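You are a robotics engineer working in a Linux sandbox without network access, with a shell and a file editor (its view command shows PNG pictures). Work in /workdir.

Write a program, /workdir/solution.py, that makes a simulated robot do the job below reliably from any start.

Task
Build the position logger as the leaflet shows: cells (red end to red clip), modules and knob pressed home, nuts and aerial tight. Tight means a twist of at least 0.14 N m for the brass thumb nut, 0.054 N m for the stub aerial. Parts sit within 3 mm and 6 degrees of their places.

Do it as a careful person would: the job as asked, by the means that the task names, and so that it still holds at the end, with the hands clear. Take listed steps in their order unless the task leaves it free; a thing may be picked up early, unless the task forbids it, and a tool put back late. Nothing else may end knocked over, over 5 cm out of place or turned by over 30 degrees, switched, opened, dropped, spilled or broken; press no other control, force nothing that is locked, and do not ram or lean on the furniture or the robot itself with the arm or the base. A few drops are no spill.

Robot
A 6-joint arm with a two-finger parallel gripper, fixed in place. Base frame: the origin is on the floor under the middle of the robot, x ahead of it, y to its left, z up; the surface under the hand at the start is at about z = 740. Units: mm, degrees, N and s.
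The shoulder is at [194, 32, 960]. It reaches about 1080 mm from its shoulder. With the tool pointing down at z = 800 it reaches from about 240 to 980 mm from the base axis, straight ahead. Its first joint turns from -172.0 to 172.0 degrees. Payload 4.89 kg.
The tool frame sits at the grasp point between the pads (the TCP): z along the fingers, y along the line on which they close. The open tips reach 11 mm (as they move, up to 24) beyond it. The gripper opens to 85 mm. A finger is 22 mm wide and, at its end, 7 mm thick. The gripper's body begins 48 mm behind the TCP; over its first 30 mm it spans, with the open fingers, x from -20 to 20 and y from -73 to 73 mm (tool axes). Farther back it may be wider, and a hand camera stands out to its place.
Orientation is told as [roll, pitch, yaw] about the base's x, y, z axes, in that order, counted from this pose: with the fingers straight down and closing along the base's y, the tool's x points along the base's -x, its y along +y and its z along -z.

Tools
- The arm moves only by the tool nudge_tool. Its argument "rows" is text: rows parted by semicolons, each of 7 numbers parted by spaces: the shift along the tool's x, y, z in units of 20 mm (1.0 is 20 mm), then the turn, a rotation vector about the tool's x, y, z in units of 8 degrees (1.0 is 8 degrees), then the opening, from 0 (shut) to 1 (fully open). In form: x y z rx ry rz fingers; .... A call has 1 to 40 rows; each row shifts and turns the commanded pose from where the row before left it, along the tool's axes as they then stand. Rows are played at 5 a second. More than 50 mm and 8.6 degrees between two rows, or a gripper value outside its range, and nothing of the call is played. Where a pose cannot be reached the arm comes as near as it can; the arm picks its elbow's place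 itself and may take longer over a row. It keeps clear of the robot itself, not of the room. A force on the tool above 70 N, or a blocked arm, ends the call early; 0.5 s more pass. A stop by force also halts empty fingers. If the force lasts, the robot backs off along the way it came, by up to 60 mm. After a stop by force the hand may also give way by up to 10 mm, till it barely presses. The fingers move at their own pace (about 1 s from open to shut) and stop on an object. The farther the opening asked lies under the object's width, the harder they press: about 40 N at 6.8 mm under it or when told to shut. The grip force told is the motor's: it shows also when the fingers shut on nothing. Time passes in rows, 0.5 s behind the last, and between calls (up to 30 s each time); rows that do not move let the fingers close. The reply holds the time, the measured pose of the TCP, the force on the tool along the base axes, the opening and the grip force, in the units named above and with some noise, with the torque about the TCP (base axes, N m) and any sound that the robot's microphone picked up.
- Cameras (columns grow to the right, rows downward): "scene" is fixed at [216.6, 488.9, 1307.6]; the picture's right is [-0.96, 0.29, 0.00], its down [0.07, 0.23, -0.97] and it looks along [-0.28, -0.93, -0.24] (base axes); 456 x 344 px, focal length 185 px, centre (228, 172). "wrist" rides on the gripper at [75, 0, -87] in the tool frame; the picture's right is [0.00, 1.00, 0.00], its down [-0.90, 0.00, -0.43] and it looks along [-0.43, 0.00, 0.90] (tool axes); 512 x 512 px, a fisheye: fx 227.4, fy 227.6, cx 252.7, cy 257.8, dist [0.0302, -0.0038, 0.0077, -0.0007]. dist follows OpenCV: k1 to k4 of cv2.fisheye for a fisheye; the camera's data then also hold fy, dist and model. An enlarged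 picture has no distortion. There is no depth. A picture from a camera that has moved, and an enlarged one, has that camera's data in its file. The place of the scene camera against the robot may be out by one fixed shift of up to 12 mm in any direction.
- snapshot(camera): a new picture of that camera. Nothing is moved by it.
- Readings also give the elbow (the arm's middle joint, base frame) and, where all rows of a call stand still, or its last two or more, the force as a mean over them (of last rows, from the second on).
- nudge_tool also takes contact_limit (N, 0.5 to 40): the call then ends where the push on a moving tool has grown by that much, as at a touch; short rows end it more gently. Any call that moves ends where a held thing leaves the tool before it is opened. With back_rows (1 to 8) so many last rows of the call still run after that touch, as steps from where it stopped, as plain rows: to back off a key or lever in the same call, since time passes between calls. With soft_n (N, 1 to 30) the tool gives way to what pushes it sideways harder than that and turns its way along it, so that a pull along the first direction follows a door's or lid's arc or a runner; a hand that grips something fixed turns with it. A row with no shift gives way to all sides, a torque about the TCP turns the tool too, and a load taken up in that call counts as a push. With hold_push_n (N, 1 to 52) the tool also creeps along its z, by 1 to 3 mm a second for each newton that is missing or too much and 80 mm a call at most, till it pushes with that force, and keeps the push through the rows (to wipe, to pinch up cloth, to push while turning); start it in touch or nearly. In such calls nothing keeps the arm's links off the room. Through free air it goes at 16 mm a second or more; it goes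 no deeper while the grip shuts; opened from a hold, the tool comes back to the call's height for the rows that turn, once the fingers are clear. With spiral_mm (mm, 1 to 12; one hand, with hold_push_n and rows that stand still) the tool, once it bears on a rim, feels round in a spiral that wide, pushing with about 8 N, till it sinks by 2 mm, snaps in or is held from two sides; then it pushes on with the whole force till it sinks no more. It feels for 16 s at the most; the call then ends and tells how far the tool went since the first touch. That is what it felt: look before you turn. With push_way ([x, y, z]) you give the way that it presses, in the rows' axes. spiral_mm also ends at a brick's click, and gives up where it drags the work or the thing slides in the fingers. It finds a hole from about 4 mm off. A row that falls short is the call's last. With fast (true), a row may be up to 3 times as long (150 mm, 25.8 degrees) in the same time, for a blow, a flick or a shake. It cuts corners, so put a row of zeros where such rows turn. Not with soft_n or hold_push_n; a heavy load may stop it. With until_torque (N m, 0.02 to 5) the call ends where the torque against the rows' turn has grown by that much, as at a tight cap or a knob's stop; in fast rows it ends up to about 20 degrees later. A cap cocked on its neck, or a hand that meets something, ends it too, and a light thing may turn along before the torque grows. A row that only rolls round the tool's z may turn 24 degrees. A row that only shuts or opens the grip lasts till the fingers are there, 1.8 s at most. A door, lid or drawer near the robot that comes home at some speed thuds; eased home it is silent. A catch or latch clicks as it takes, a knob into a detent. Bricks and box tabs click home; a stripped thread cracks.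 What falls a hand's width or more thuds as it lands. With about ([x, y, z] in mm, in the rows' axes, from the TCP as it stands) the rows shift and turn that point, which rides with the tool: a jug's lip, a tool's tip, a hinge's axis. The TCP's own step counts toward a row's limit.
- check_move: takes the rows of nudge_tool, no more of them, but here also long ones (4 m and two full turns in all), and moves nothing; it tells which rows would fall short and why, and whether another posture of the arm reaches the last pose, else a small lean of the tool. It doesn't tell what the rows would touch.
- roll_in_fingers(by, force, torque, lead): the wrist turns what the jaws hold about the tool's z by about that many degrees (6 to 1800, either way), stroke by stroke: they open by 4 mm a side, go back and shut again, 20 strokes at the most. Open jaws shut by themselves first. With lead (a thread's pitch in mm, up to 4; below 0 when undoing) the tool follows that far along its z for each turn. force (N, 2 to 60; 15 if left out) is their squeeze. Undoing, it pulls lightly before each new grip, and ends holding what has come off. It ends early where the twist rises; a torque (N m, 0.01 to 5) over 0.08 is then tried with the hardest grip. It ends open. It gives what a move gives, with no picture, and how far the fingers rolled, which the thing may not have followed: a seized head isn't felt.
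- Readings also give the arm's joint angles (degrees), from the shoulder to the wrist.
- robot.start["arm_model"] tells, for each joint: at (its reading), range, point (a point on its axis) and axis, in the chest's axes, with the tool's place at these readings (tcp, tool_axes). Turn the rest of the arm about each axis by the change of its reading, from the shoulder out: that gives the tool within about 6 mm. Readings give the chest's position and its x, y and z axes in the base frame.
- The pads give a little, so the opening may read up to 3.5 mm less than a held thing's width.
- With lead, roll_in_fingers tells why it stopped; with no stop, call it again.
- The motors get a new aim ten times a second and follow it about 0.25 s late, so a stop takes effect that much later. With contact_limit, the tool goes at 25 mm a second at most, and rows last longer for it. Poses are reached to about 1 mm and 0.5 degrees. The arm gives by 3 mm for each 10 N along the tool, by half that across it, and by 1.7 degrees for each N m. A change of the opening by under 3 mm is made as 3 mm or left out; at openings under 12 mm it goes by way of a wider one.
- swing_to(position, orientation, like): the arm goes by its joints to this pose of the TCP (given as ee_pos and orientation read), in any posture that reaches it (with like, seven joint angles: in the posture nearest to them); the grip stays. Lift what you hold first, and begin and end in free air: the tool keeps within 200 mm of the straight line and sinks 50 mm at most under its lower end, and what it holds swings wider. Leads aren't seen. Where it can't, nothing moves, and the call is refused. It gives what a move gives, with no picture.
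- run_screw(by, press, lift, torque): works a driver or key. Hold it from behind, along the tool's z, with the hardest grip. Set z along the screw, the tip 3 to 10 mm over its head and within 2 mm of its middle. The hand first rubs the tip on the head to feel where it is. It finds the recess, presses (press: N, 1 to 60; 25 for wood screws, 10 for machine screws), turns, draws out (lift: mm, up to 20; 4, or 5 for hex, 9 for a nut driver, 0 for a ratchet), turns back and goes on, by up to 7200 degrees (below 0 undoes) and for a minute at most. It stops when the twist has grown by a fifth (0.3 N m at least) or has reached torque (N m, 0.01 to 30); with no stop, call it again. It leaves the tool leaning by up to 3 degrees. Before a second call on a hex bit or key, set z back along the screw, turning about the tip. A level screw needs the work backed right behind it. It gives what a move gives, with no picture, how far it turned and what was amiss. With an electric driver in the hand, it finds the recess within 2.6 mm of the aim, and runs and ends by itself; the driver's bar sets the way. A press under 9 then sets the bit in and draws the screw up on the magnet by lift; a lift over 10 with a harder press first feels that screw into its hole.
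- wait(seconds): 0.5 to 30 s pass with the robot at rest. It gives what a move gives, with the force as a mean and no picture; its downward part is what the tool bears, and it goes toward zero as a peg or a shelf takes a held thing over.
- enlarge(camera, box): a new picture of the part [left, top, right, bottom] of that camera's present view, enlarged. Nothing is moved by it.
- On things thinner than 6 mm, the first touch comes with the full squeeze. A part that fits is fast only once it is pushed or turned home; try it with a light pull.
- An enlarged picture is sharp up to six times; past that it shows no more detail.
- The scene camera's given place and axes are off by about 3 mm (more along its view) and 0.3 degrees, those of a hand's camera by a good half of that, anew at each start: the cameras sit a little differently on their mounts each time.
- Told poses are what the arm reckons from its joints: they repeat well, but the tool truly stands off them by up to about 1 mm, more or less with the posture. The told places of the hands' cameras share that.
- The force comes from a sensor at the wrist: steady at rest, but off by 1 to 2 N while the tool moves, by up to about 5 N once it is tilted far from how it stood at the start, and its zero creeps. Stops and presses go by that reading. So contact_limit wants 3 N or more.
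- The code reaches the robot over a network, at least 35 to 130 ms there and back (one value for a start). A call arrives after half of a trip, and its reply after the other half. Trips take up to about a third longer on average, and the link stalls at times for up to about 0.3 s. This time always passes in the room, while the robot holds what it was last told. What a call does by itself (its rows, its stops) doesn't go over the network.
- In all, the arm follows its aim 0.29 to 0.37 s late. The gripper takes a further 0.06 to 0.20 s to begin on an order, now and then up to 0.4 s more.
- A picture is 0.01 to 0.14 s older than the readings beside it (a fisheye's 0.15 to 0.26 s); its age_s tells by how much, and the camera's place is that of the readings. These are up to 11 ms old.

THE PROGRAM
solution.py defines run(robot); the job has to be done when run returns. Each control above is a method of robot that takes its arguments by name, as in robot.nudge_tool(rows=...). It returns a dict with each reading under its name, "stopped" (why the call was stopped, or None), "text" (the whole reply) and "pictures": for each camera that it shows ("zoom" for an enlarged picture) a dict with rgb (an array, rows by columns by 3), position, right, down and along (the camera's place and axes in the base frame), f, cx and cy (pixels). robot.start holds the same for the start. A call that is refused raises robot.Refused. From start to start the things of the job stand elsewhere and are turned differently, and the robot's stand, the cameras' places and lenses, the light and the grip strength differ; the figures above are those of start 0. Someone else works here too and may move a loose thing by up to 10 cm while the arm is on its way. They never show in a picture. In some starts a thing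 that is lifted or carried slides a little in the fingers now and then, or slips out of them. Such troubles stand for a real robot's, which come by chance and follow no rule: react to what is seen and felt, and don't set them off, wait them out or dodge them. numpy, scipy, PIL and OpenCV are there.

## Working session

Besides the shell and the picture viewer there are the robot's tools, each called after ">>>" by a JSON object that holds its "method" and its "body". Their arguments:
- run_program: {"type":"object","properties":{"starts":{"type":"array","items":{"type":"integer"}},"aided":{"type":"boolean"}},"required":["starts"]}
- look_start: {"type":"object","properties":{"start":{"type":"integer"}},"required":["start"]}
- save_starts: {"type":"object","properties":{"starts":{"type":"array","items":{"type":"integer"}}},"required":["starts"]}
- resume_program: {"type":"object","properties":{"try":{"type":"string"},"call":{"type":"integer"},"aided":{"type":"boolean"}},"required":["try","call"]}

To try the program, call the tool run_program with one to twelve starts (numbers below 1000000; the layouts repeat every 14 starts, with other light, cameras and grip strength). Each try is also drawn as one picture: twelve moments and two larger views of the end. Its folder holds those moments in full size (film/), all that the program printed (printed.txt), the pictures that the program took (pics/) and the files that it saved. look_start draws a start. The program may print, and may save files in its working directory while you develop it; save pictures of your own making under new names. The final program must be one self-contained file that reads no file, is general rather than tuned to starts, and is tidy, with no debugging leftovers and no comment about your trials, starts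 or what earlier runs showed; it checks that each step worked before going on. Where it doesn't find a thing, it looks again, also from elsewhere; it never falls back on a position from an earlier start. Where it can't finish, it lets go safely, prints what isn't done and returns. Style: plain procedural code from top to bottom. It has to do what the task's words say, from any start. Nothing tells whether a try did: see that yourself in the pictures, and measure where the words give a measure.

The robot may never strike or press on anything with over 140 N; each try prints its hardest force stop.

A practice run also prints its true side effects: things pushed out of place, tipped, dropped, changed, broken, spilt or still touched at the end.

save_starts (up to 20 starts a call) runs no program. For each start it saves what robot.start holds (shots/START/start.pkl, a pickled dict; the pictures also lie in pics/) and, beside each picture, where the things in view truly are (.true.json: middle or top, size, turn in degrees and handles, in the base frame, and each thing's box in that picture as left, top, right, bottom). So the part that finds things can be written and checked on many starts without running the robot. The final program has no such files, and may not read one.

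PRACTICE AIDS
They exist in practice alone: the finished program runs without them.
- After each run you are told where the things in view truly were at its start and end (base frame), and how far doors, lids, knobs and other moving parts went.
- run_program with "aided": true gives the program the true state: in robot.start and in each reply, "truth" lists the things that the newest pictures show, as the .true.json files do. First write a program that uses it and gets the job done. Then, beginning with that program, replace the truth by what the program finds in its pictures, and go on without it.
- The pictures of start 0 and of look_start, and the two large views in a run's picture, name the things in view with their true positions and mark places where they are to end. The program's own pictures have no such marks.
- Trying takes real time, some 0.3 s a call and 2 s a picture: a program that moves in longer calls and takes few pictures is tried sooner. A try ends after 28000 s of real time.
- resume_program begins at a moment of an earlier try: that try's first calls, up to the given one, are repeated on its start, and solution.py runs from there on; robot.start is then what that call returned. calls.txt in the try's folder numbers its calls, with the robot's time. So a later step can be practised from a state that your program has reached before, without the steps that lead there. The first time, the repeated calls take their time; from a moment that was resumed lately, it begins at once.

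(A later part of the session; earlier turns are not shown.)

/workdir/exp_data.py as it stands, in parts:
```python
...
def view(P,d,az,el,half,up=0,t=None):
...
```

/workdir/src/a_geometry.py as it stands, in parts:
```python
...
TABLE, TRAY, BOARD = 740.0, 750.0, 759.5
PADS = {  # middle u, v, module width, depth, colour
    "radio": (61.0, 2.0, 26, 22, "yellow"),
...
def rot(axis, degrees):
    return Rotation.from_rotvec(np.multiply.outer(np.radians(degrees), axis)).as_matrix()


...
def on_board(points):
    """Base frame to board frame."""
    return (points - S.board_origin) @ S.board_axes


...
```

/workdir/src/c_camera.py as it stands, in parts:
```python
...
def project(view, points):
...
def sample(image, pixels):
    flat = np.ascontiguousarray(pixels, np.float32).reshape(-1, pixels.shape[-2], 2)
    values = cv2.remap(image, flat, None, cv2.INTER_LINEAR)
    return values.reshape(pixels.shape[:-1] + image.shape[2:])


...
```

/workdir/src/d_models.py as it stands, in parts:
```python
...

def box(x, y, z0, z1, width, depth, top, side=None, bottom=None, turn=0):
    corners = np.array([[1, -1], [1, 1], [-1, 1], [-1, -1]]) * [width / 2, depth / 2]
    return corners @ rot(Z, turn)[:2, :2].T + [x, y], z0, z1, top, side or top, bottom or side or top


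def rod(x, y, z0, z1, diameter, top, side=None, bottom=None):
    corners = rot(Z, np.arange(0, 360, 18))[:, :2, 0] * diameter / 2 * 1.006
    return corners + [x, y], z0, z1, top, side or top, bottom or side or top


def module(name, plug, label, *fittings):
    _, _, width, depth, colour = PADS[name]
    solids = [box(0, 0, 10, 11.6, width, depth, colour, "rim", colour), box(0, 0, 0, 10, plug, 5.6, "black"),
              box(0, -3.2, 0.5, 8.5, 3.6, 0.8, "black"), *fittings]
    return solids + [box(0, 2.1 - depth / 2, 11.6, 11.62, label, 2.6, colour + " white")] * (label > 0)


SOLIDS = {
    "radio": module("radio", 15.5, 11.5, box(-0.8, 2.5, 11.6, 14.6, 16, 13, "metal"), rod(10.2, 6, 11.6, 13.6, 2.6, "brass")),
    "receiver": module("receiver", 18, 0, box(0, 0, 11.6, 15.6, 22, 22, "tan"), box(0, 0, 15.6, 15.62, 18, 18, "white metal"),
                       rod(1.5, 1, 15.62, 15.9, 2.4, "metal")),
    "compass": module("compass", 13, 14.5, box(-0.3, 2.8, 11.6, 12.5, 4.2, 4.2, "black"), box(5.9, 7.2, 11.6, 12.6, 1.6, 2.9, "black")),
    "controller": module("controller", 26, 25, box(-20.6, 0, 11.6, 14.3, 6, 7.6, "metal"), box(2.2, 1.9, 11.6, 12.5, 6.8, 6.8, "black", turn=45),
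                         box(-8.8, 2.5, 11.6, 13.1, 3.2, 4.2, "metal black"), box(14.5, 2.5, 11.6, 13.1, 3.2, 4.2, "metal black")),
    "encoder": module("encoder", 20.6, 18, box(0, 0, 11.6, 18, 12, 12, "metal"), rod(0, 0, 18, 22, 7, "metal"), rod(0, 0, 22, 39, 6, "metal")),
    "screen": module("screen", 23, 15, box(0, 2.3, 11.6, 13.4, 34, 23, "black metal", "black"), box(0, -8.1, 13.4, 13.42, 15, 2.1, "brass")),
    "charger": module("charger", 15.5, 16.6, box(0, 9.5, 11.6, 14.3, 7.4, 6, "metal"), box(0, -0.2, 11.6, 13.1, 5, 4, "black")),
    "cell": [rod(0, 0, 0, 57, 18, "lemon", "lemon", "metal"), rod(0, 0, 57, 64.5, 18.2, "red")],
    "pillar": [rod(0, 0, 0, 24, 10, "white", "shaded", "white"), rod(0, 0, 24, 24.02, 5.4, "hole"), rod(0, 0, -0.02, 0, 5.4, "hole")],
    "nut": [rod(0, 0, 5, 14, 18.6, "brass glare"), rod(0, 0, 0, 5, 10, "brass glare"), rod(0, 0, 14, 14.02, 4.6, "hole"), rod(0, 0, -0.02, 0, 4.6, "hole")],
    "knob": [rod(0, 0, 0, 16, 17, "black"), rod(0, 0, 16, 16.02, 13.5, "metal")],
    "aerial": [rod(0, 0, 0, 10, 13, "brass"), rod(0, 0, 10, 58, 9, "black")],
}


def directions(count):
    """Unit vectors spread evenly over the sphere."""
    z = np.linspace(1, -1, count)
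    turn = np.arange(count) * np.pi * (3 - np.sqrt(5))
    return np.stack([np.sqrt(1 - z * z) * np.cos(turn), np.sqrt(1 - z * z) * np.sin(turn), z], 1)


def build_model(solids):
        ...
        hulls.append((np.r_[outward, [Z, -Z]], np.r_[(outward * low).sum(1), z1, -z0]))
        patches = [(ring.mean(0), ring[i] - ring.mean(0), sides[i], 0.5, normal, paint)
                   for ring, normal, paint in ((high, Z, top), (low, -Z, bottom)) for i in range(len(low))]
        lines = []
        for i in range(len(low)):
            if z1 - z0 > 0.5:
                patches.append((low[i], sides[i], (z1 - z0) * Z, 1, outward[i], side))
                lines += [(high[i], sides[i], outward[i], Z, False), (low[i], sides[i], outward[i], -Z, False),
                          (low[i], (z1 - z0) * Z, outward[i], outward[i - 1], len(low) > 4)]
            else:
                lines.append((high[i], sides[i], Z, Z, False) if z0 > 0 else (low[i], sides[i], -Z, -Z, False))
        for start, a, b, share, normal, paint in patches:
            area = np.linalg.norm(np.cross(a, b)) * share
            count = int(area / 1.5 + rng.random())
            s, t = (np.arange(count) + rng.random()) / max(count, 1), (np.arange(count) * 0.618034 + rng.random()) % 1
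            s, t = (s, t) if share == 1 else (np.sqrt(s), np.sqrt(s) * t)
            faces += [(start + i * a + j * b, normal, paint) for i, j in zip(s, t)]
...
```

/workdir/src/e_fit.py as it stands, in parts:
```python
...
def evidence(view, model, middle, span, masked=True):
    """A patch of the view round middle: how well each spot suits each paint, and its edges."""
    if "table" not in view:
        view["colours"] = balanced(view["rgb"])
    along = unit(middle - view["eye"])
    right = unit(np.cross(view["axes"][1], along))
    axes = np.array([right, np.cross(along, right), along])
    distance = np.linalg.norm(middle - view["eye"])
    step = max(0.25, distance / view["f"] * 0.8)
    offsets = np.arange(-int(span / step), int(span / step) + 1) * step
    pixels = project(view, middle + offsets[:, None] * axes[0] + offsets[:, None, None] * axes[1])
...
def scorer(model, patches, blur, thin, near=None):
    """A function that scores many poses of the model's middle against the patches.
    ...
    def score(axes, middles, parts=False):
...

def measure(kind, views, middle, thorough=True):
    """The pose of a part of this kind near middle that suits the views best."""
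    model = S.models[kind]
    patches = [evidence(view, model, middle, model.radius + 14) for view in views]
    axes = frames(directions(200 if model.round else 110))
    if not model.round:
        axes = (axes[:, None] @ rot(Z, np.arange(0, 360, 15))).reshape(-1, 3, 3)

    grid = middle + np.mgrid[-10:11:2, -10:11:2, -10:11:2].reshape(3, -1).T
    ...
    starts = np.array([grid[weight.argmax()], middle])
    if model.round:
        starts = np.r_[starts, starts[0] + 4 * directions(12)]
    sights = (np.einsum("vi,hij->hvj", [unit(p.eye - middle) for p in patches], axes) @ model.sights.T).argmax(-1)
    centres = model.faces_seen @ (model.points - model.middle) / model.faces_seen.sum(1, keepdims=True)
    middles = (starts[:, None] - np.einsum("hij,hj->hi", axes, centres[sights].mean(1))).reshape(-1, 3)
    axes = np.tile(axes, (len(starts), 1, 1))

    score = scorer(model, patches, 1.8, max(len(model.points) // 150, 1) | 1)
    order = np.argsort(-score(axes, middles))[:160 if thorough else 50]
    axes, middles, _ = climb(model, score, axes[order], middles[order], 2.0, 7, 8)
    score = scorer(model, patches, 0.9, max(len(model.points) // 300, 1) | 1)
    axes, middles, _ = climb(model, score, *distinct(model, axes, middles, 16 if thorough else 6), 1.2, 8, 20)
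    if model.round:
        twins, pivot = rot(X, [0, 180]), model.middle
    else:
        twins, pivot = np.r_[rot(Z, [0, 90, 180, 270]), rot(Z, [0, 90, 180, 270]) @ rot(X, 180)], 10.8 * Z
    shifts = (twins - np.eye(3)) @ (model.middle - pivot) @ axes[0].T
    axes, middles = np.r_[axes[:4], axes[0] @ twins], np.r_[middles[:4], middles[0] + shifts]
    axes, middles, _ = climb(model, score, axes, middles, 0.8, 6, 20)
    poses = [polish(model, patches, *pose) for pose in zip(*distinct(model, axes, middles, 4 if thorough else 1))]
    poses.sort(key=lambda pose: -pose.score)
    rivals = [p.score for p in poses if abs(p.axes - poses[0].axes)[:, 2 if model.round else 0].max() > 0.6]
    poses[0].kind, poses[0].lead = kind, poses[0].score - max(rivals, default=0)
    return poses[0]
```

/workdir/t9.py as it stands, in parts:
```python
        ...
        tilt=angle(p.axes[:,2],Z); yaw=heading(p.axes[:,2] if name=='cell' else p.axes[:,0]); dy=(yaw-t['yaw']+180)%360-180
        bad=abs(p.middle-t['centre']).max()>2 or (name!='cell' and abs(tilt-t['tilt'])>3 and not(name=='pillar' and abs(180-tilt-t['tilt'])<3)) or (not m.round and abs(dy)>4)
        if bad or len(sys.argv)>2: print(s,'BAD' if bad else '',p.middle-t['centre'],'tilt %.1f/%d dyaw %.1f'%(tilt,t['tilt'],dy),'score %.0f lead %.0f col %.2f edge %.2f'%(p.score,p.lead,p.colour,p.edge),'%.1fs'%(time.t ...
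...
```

View /workdir/v/a.png

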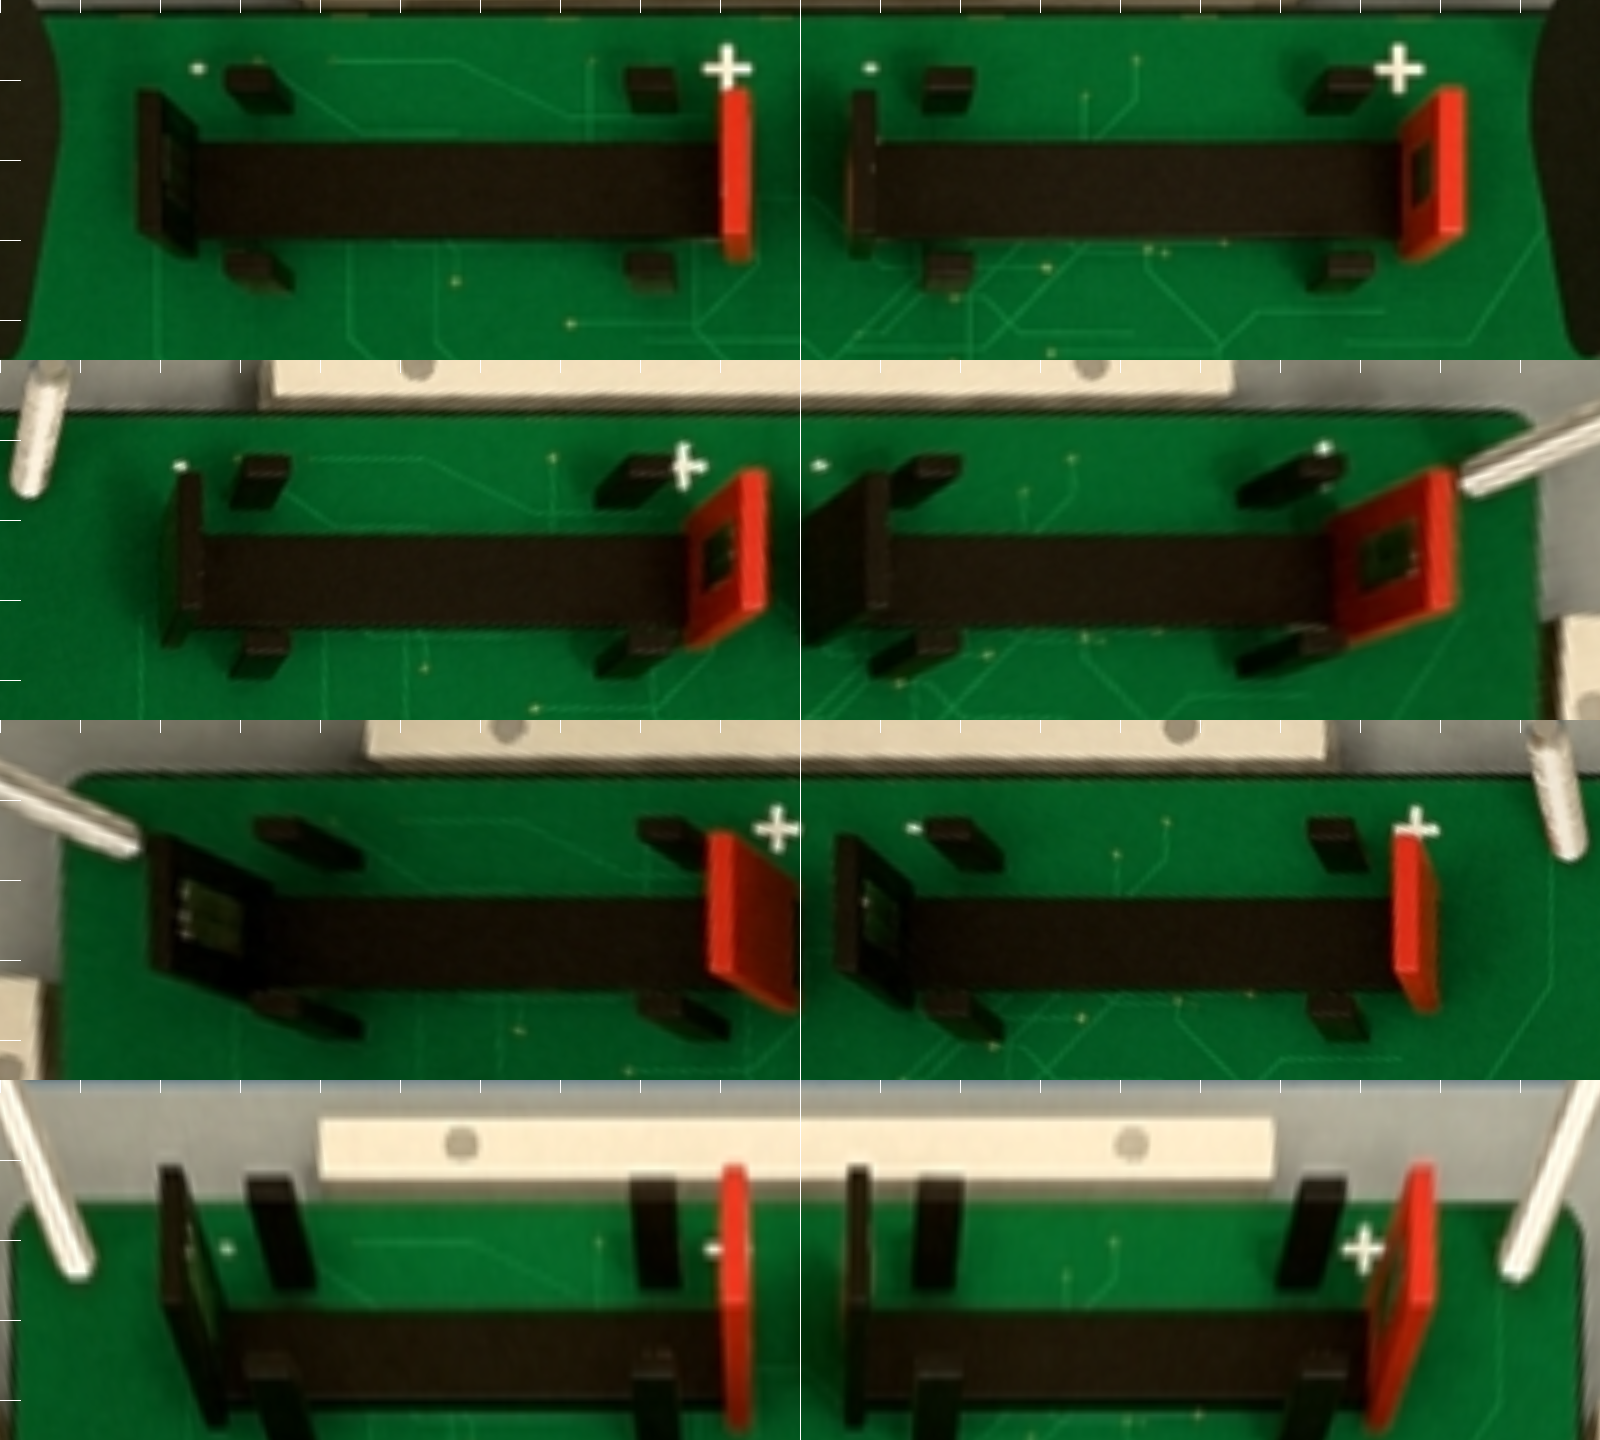

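```bash
cd /workdir; python3 - <<'E'
s=open('src/d_models.py').read()
a=s.index('def box('); b=s.index('def directions')
s=s[:a]+'''def box(x, y, z0, z1, width, depth, top, side=None, bottom=None, turn=0):
    corners = np.array([[1, -1], [1, 1], [-1, 1], [-1, -1]]) * [width / 2, depth / 2]
    return corners @ rot(Z, turn)[:2, :2].T + [x, y], z0, z1, top, side or top, bottom or side or top


def rod(x, y, z0, z1, diameter, top, side=None, bottom=None, facets=20):
    corners = rot(Z, np.arange(facets) * 360 / facets)[:, :2, 0] * diameter / 2 * 1.006
    return corners + [x, y], z0, z1, top, side or top, bottom or side or top


def module(name, plug, label, *fittings):
    _, _, width, depth, colour = PADS[name]
    solids = [box(0, 0, 10.3, 12, width, depth, colour, "rim", colour), box(0, 0, 0, 10.3, plug, 5.8, "black"),
              box(0, -3.3, 0.8, 8.8, 3.5, 0.9, "black"), *fittings]
    return solids + [box(0, 2.2 - depth / 2, 12, 12.02, label, 2.6, colour + " white")] * (label > 0)


def bore(length, diameter):
    return [rod(0, 0, length, length + 0.02, diameter, "hole"), rod(0, 0, -0.02, 0, diameter, "hole")]


SOLIDS = {
    "radio": module("radio", 15.3, 11.4, box(-1, 2, 12, 14.5, 16.1, 13.1, "metal"), rod(10, 6, 12, 13.5, 2.3, "brass")),
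    "receiver": module("receiver", 17.8, 0, box(0, 0, 12, 16, 22, 22, "tan"), box(0, 0, 16, 16.02, 18, 18, "white")),
    "compass": module("compass", 12.8, 14.3, box(0, 2.5, 12, 12.7, 4.2, 4.2, "black"), box(6, 7, 12, 12.8, 1.6, 2.8, "black")),
    "controller": module("controller", 25.5, 24.7, box(-20.6, 0, 12, 14.7, 6.4, 7.3, "metal"),
                         box(2, 2, 12, 12.7, 6.8, 6.8, "black", turn=45),
                         box(-9, 3, 12, 13.4, 3.2, 4.2, "metal black"), box(14, 3, 12, 13.4, 3.2, 4.2, "metal black")),
    "encoder": module("encoder", 20.3, 17.9, box(0, 0, 12, 18.4, 12, 12, "metal"), rod(0, 0, 18.4, 22.2, 7, "metal"),
                      rod(0, 0, 22.2, 39, 6, "metal")),
    "screen": module("screen", 22.9, 14.7, box(0, 2, 12, 13.6, 34, 23, "black black metal", "black"),
                     box(0, -8.5, 13.6, 13.62, 15, 2, "brass")),
    "charger": module("charger", 15.3, 16.4, box(0, 9.7, 12, 14.6, 7.2, 6, "metal"), box(0, 0, 12, 13.3, 5, 4, "black")),
    "cell": [rod(0, 0, 0, 56.8, 18.2, "lemon", "lemon", "metal"), rod(0, 0, 56.8, 64.4, 18.3, "red")],
    "pillar": [rod(0, 0, 0, 24, 10.5, "white", "shaded", "white"), *bore(24, 5.5)],
    "nut": [rod(0, 0, 5, 14, 19.1, "brass glare", "brass", "brass glare", facets=24), rod(0, 0, 0, 5, 10.3, "brass glare"), *bore(14, 4.6)],
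    "knob": [rod(0, 0, 0, 16, 17.2, "black"), rod(0, 0, 16, 16.02, 13.8, "metal white")],
    "aerial": [rod(0, 0, 0, 10, 13, "brass"), rod(0, 0, 10, 58, 9, "black")],
}


'''+s[b:]
s=s.replace('outward[i - 1], len(low) > 4)','outward[i - 1], len(low) == 20)')
open('src/d_models.py','w').write(s)

s=open('src/e_fit.py').read()
s=s.replace('''    if "table" not in view:''','''    if "colours" not in view:''')
s=s.replace('''def measure(kind''','''def resting(model, score):
    """The score with a penalty for poses that sink into the ground or float above it."""
    def total(axes, middles):
        local = on_board(middles)
        lowest = local[:, 2] + (axes[:, 2] @ (model.corners - model.middle).T).min(1)
        edge = np.minimum(TRAY_U - abs(local[:, 0]), np.minimum(local[:, 1] - TRAY_V[0], TRAY_V[1] - local[:, 1]))
        sunk = np.where(edge > model.radius, TRAY, TABLE) - lowest
        afloat = lowest - np.where(edge > -model.radius, TRAY, TABLE)
        return score(axes, middles) - 20 * np.maximum(sunk - 1.5, 0) - 8 * np.clip(afloat - 1.5, 0, 5)

    return total


def face_the_dot(pose, views):
    """Turns the receiver, whose top is otherwise square, so that its solder dot is in its place."""
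    disc = np.array([[1.5 + x, 1 + y, 16.1] for x in np.linspace(-1.2, 1.2, 13) for y in np.linspace(-1.2, 1.2, 13) if np.hypot(x, y) < 1.25])
    twins = pose.axes @ rot(Z, [0, 90, 180, 270])
    spots = disc @ twins.transpose(0, 2, 1) + pose.origin
    contrast = sum(sample(view["rgb"].mean(-1), project(view, spots)).std(1) for view in views)
    pose.axes = twins[contrast.argmax()]
    pose.lead = 100 * (contrast.max() / np.sort(contrast)[-2] - 1)


def measure(kind''')
s=s.replace("score = scorer(model, patches, 1.8, max(len(model.points) // 150, 1) | 1)","score = resting(model, scorer(model, patches, 1.5, len(model.points) // 150 | 1))")
s=s.replace("score = scorer(model, patches, 0.9, max(len(model.points) // 300, 1) | 1)","score = resting(model, scorer(model, patches, 0.8, len(model.points) // 300 | 1))")
s=s.replace("10.8 * Z","11.2 * Z")
s=s.replace('''    poses.sort(key=lambda pose: -pose.score)
''','''    for pose in poses:
        pose.score += resting(model, lambda *_: 0)(pose.axes[None], pose.middle[None])[0]
    poses.sort(key=lambda pose: -pose.score)
''')
s=s.replace('''    return poses[0]
''','''    if kind == "receiver" and poses[0].axes[2, 2] > 0.9:
        face_the_dot(poses[0], views)
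    return poses[0]
''')
open('src/e_fit.py','w').write(s)
s=open('src/a_geometry.py').read()
s=s.replace('''PADS = {''','''TRAY_U, TRAY_V, TABLE_FRONT = 310, (-205, 95), -255
PADS = {''')
open('src/a_geometry.py','w').write(s)
E
sed -i "s/bad=abs(p.middle-t\['centre'\]).max()>2 /bad=abs(p.middle-t['centre']-S.board[2]*Z).max()>2 /" t9.py; time python3 t9.py radio,receiver,compass,controller,encoder,screen,charger,cell,pillar,nut,knob | grep -v '^[a-z]* [0-9]* [0-9]* 0\.'
```

```text
radio 14 col [0.76 1.59] edge [0.59 0.71] lead [202.31 592.88] tilt0 [0.47 1.59]
1 BAD [ 0.27 -0.19 -0.14] tilt 51.0/51 dyaw -179.9 score 902 lead 10 col 1.36 edge 0.57 0.4s
receiver 14 col [1.36 2.02] edge [0.57 0.63] lead [  9.69 895.79] tilt0 [0.37 1.22]
compass 14 col [0.51 1.94] edge [0.55 0.62] lead [223.56 247.96] tilt0 [0.44 1.73]
controller 14 col [1.47 1.98] edge [0.43 0.55] lead [391.43 882.88] tilt0 [0.4 1.1]
3 BAD [-0.04 -0.52  0.23] tilt 108.8/109 dyaw 179.1 score 940 lead 5 col 1.76 edge 0.47 0.4s
4 BAD [-0.35  0.18 -0.8 ] tilt 109.1/109 dyaw -177.8 score 778 lead 0 col 1.15 edge 0.54 0.4s
8 BAD [ 0.17  0.67 -0.29] tilt 109.0/109 dyaw 179.7 score 952 lead 17 col 1.34 edge 0.57 0.4s
encoder 14 col [0.32 1.22] edge [0.46 0.53] lead [ 0.31 20.08] tilt0 [0. 0.]
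screen 14 col [0.43 1.82] edge [0.64 0.71] lead [ 546.27 1224.52] tilt0 [0.54 0.86]
charger 14 col [0.4  1.85] edge [0.49 0.58] lead [ 41.   314.29] tilt0 [0.35 0.94]
12 BAD [-2.04  0.8  -0.79] tilt 89.8/5 dyaw -0.1 score 898 lead 873 col 0.59 edge 0.60 0.5s
cell 28 col [0.29 1.43] edge [0.57 0.63] lead [690.09 902.43] tilt0 [89.81 90.96]
pillar 56 col [0.8  1.33] edge [0.5 0.6] lead [ 0.7  11.47] tilt0 [179.42 179.89]
5 BAD [0.67 0.84 0.02] tilt 3.2/0 dyaw -111.8 score 633 lead 131 col 1.80 edge 0.54 0.3s
nut 43 col [0.44 1.96] edge [0.44 0.51] lead [107.82 134.16] tilt0 [1.21 3.2 ]
knob 1 col [1.64 1.64] edge [0.54 0.54] lead [383.67 383.67] tilt0 [0.29 0.29]
real	1m29.332s
user	2m14.403s
sys	0m1.198s
```

```bash
cd /workdir; ls; cat src/a_geometry.py; cat src/c_camera.py
```

```text
ba.py
ba2.py
ba3.py
cache.py
dev.py
exp_data.py
k.py
lib0.py
lib1.py
m.py
mont.py
pics
runs
shots
solution.py
src
start0
t1.py
t10.py
t11.py
t12.py
t2.py
t3.py
t4.py
t5.py
t6.py
t7.py
t8.py
t9.py
v
vis.py
import types

import cv2
import numpy as np
from scipy import ndimage
from scipy.optimize import least_squares
from scipy.spatial.transform import Rotation

S = types.SimpleNamespace()
X, Y, Z = np.eye(3)

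# ---------------------------------------------------------------- the kit
# Board frame: u along the labels, v towards the cell holders, z as in the base frame.
TABLE, TRAY, BOARD = 740.0, 750.0, 759.5
TRAY_U, TRAY_V, TABLE_FRONT = 310, (-205, 95), -255
PADS = {  # middle u, v, module width, depth, colour
    "radio": (61.0, 2.0, 26, 22, "yellow"),
    "receiver": (23.8, 2.0, 26, 26, "white"),
    "compass": (-10.3, 2.0, 20, 22, "purple"),
    "controller": (-58.5, 2.0, 46, 22, "teal"),
    "encoder": (45.0, -46.2, 24, 26, "black"),
    "screen": (-8.3, -46.2, 35, 33, "blue"),
    "charger": (-58.5, -46.2, 22, 24, "red"),
}


# ---------------------------------------------------------------- geometry
def rot(axis, degrees):
    return Rotation.from_rotvec(np.multiply.outer(np.radians(degrees), axis)).as_matrix()


def unit(v):
    return v / (np.linalg.norm(v, axis=-1, keepdims=True) + 1e-12)


def angle(a, b):
    return np.degrees(np.arccos(np.clip(np.sum(a * b, -1), -1, 1)))


def heading(v):
    return np.degrees(np.arctan2(v[..., 1], v[..., 0]))


def tool_axes(rpy):
    return Rotation.from_euler("xyz", rpy, degrees=True).as_matrix() @ np.diag([-1.0, 1, -1])


def world(u, v, z):
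    """Board frame to base frame."""
    return np.stack(np.broadcast_arrays(u, v, z), -1) @ S.board_axes.T + S.board_origin


def on_board(points):
    """Base frame to board frame."""
    return (points - S.board_origin) @ S.board_axes


def set_board(x, y, lift, yaw):
    S.board = np.array([x, y, lift, yaw])
    S.board_origin, S.board_axes = S.board[:3], rot(Z, yaw)


# ---------------------------------------------------------------- pictures
def calibrated(picture, mount=None):
    """The picture with its camera's place and axes put right by the mount error."""
    mount = S.mount if mount is None else mount
    told = np.array([picture["right"], picture["down"], picture["along"]])
    axes = Rotation.from_rotvec(mount[3:], degrees=True).as_matrix() @ told
    return dict(picture, axes=axes, eye=picture["position"] - S.camera_shift + mount[:3] @ told)


def project(view, points):
    local = (points - view["eye"]) @ view["axes"].T
    flat, depth = local[..., :2], local[..., 2:]
    if "dist" in view:
        radius = np.linalg.norm(flat, axis=-1, keepdims=True) + 1e-9
        theta = np.arctan2(radius, depth)
        flat = flat / radius * theta * np.polyval([*view["dist"][::-1], 1], theta**2)
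    else:
        flat = flat / np.maximum(depth, 1)
    return flat * view["f"] + [view["cx"], view["cy"]]


def sample(image, pixels):
    flat = np.ascontiguousarray(pixels, np.float32).reshape(-1, pixels.shape[-2], 2)
    values = cv2.remap(image, flat, None, cv2.INTER_LINEAR)
    return values.reshape(pixels.shape[:-1] + image.shape[2:])


def inside(pixels, margin=2):
    return ((pixels > margin) & (pixels < 511 - margin)).all(-1)


def chroma(rgb):
    logs = np.log(rgb.astype(np.float32) + 20)
    return np.stack([logs[..., 0] - logs[..., 1], logs[..., 2] - logs[..., 1]], -1)


# ---------------------------------------------------------------- finding the board
def board_template(step, yaw):
    """Chroma of the board from above, with a mask, on a grid along the base's axes."""
    paint = dict(green=(5, 105, 55), yellow=(200, 155, 15), white=(200, 200, 195), purple=(105, 30, 140),
                 teal=(5, 130, 120), black=(20, 20, 20), blue=(10, 70, 165), red=(185, 30, 20))
    x = np.arange(-135, 135.1, step)
    u, v, _ = np.moveaxis(np.stack(np.broadcast_arrays(x, x[:, None], 0), -1) @ rot(Z, yaw), -1, 0)
    image = np.full(u.shape + (3,), 150, np.float32)
    image[(abs(u) < 105) & (abs(v) < 70)] = paint["green"]
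    image[(abs(abs(u) - 42) < 34) & (abs(v - 47) < 7)] = paint["black"]
    for pu, pv, width, depth, colour in PADS.values():
        image[(abs(u - pu) < width / 2 + 1.5) & (abs(v - pv) < depth / 2 + 1.5)] = paint[colour]
        image[(abs(u - pu) < width / 3) & (abs(v - pv) < 5)] = paint["black"]
    return chroma(image)


def match_board(view, middle, span, step, yaws):
    """Best match of the board within span of middle: score, x, y, yaw."""
    offsets = np.arange(-span - 135, span + 135.1, step)
    grid = np.stack(np.broadcast_arrays(middle[0] + offsets, middle[1] + offsets[:, None], BOARD), -1)
    image = chroma(sample(view["rgb"], project(view, grid)))
    image[..., 0] = np.where(image[..., 1] - image[..., 0] < 1.1, image[..., 0], image[..., 0] / 2)
    found = []
    for yaw in yaws:
        scores = cv2.matchTemplate(image, board_template(step, yaw), cv2.TM_CCOEFF_NORMED)
        _, score, _, (column, row) = cv2.minMaxLoc(np.nan_to_num(scores, posinf=0))
        found.append((score, middle[0] - span + column * step, middle[1] - span + row * step, yaw))
    return max(found)


def pad_outlines():
    """Points on the white frames round the sockets and the directions across the frames."""
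    points, across = [], []
    for name, (u, v, width, depth, _) in PADS.items():
        half = np.array([width + 2.8, depth + 2.8, 0]) / 2
        for normal in (X, Y, -X, -Y) if name != "receiver" else ():
            for s in np.linspace(-0.8, 0.8, 7):
                points.append([u, v, BOARD] + (normal + s * np.cross(Z, normal)) * half)
                across.append(normal)
    return np.array(points), np.array(across)


def fit_board(pictures, with_mount):
    """Fits the board's place, and the camera's mount with it, to the white frames.

    Returns the share of the frames' points that agree with the fit."""
    points, across = pad_outlines()
    guess = np.r_[S.board, S.mount]
    free = np.arange(10) if with_mount else np.array([0, 1, 3])
    spread = np.array([1e3, 1e3, 5, 1e3, 3, 3, 3, 0.5, 0.5, 0.5])

    def pixels(values, picture, local):
        return project(calibrated(picture, values[4:]), local @ rot(Z, values[3]).T + values[:3])

    for span in (4.0, 2.0, 1.0):
        steps = np.linspace(-span, span, 41)
        seen = []
        for picture in pictures:
            white = cv2.GaussianBlur(picture["rgb"].min(-1).astype(np.float32), (0, 0), 0.7)
            lines = pixels(guess, picture, points[:, None] + steps[:, None] * across[:, None])
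            profile = sample(white, lines)
            peak = np.clip(profile.argmax(1), 1, 39)
            rows = np.arange(len(points))
            good = inside(lines).all(1) & (profile[rows, peak] > profile.min(1) + 12) & (abs(peak - 20) < 19)
            along = pixels(guess, picture, points + np.cross(Z, across)) - lines[:, 20]
            seen.append((picture, good, lines[rows, peak][good], unit(along[good, ::-1] * [1, -1])))

        def misfit(x):
            values = guess.copy()
            values[free] = x
            errors = [((pixels(values, p, points[good]) - at) * normal).sum(1) for p, good, at, normal in seen]
            return np.concatenate(errors + [((values - np.r_[guess[:2], 0, guess[3], np.zeros(6)]) / spread)[free]])

        result = least_squares(misfit, guess[free], loss="cauchy", f_scale=span / 2)
        guess[free] = result.x
    share = (abs(result.fun) < 0.8).sum() / len(points) / len(pictures)
    if share > 0.3:
        set_board(*guess[:4])
        S.mount = guess[4:]
    S.debug = result.fun, seen
    return share
```

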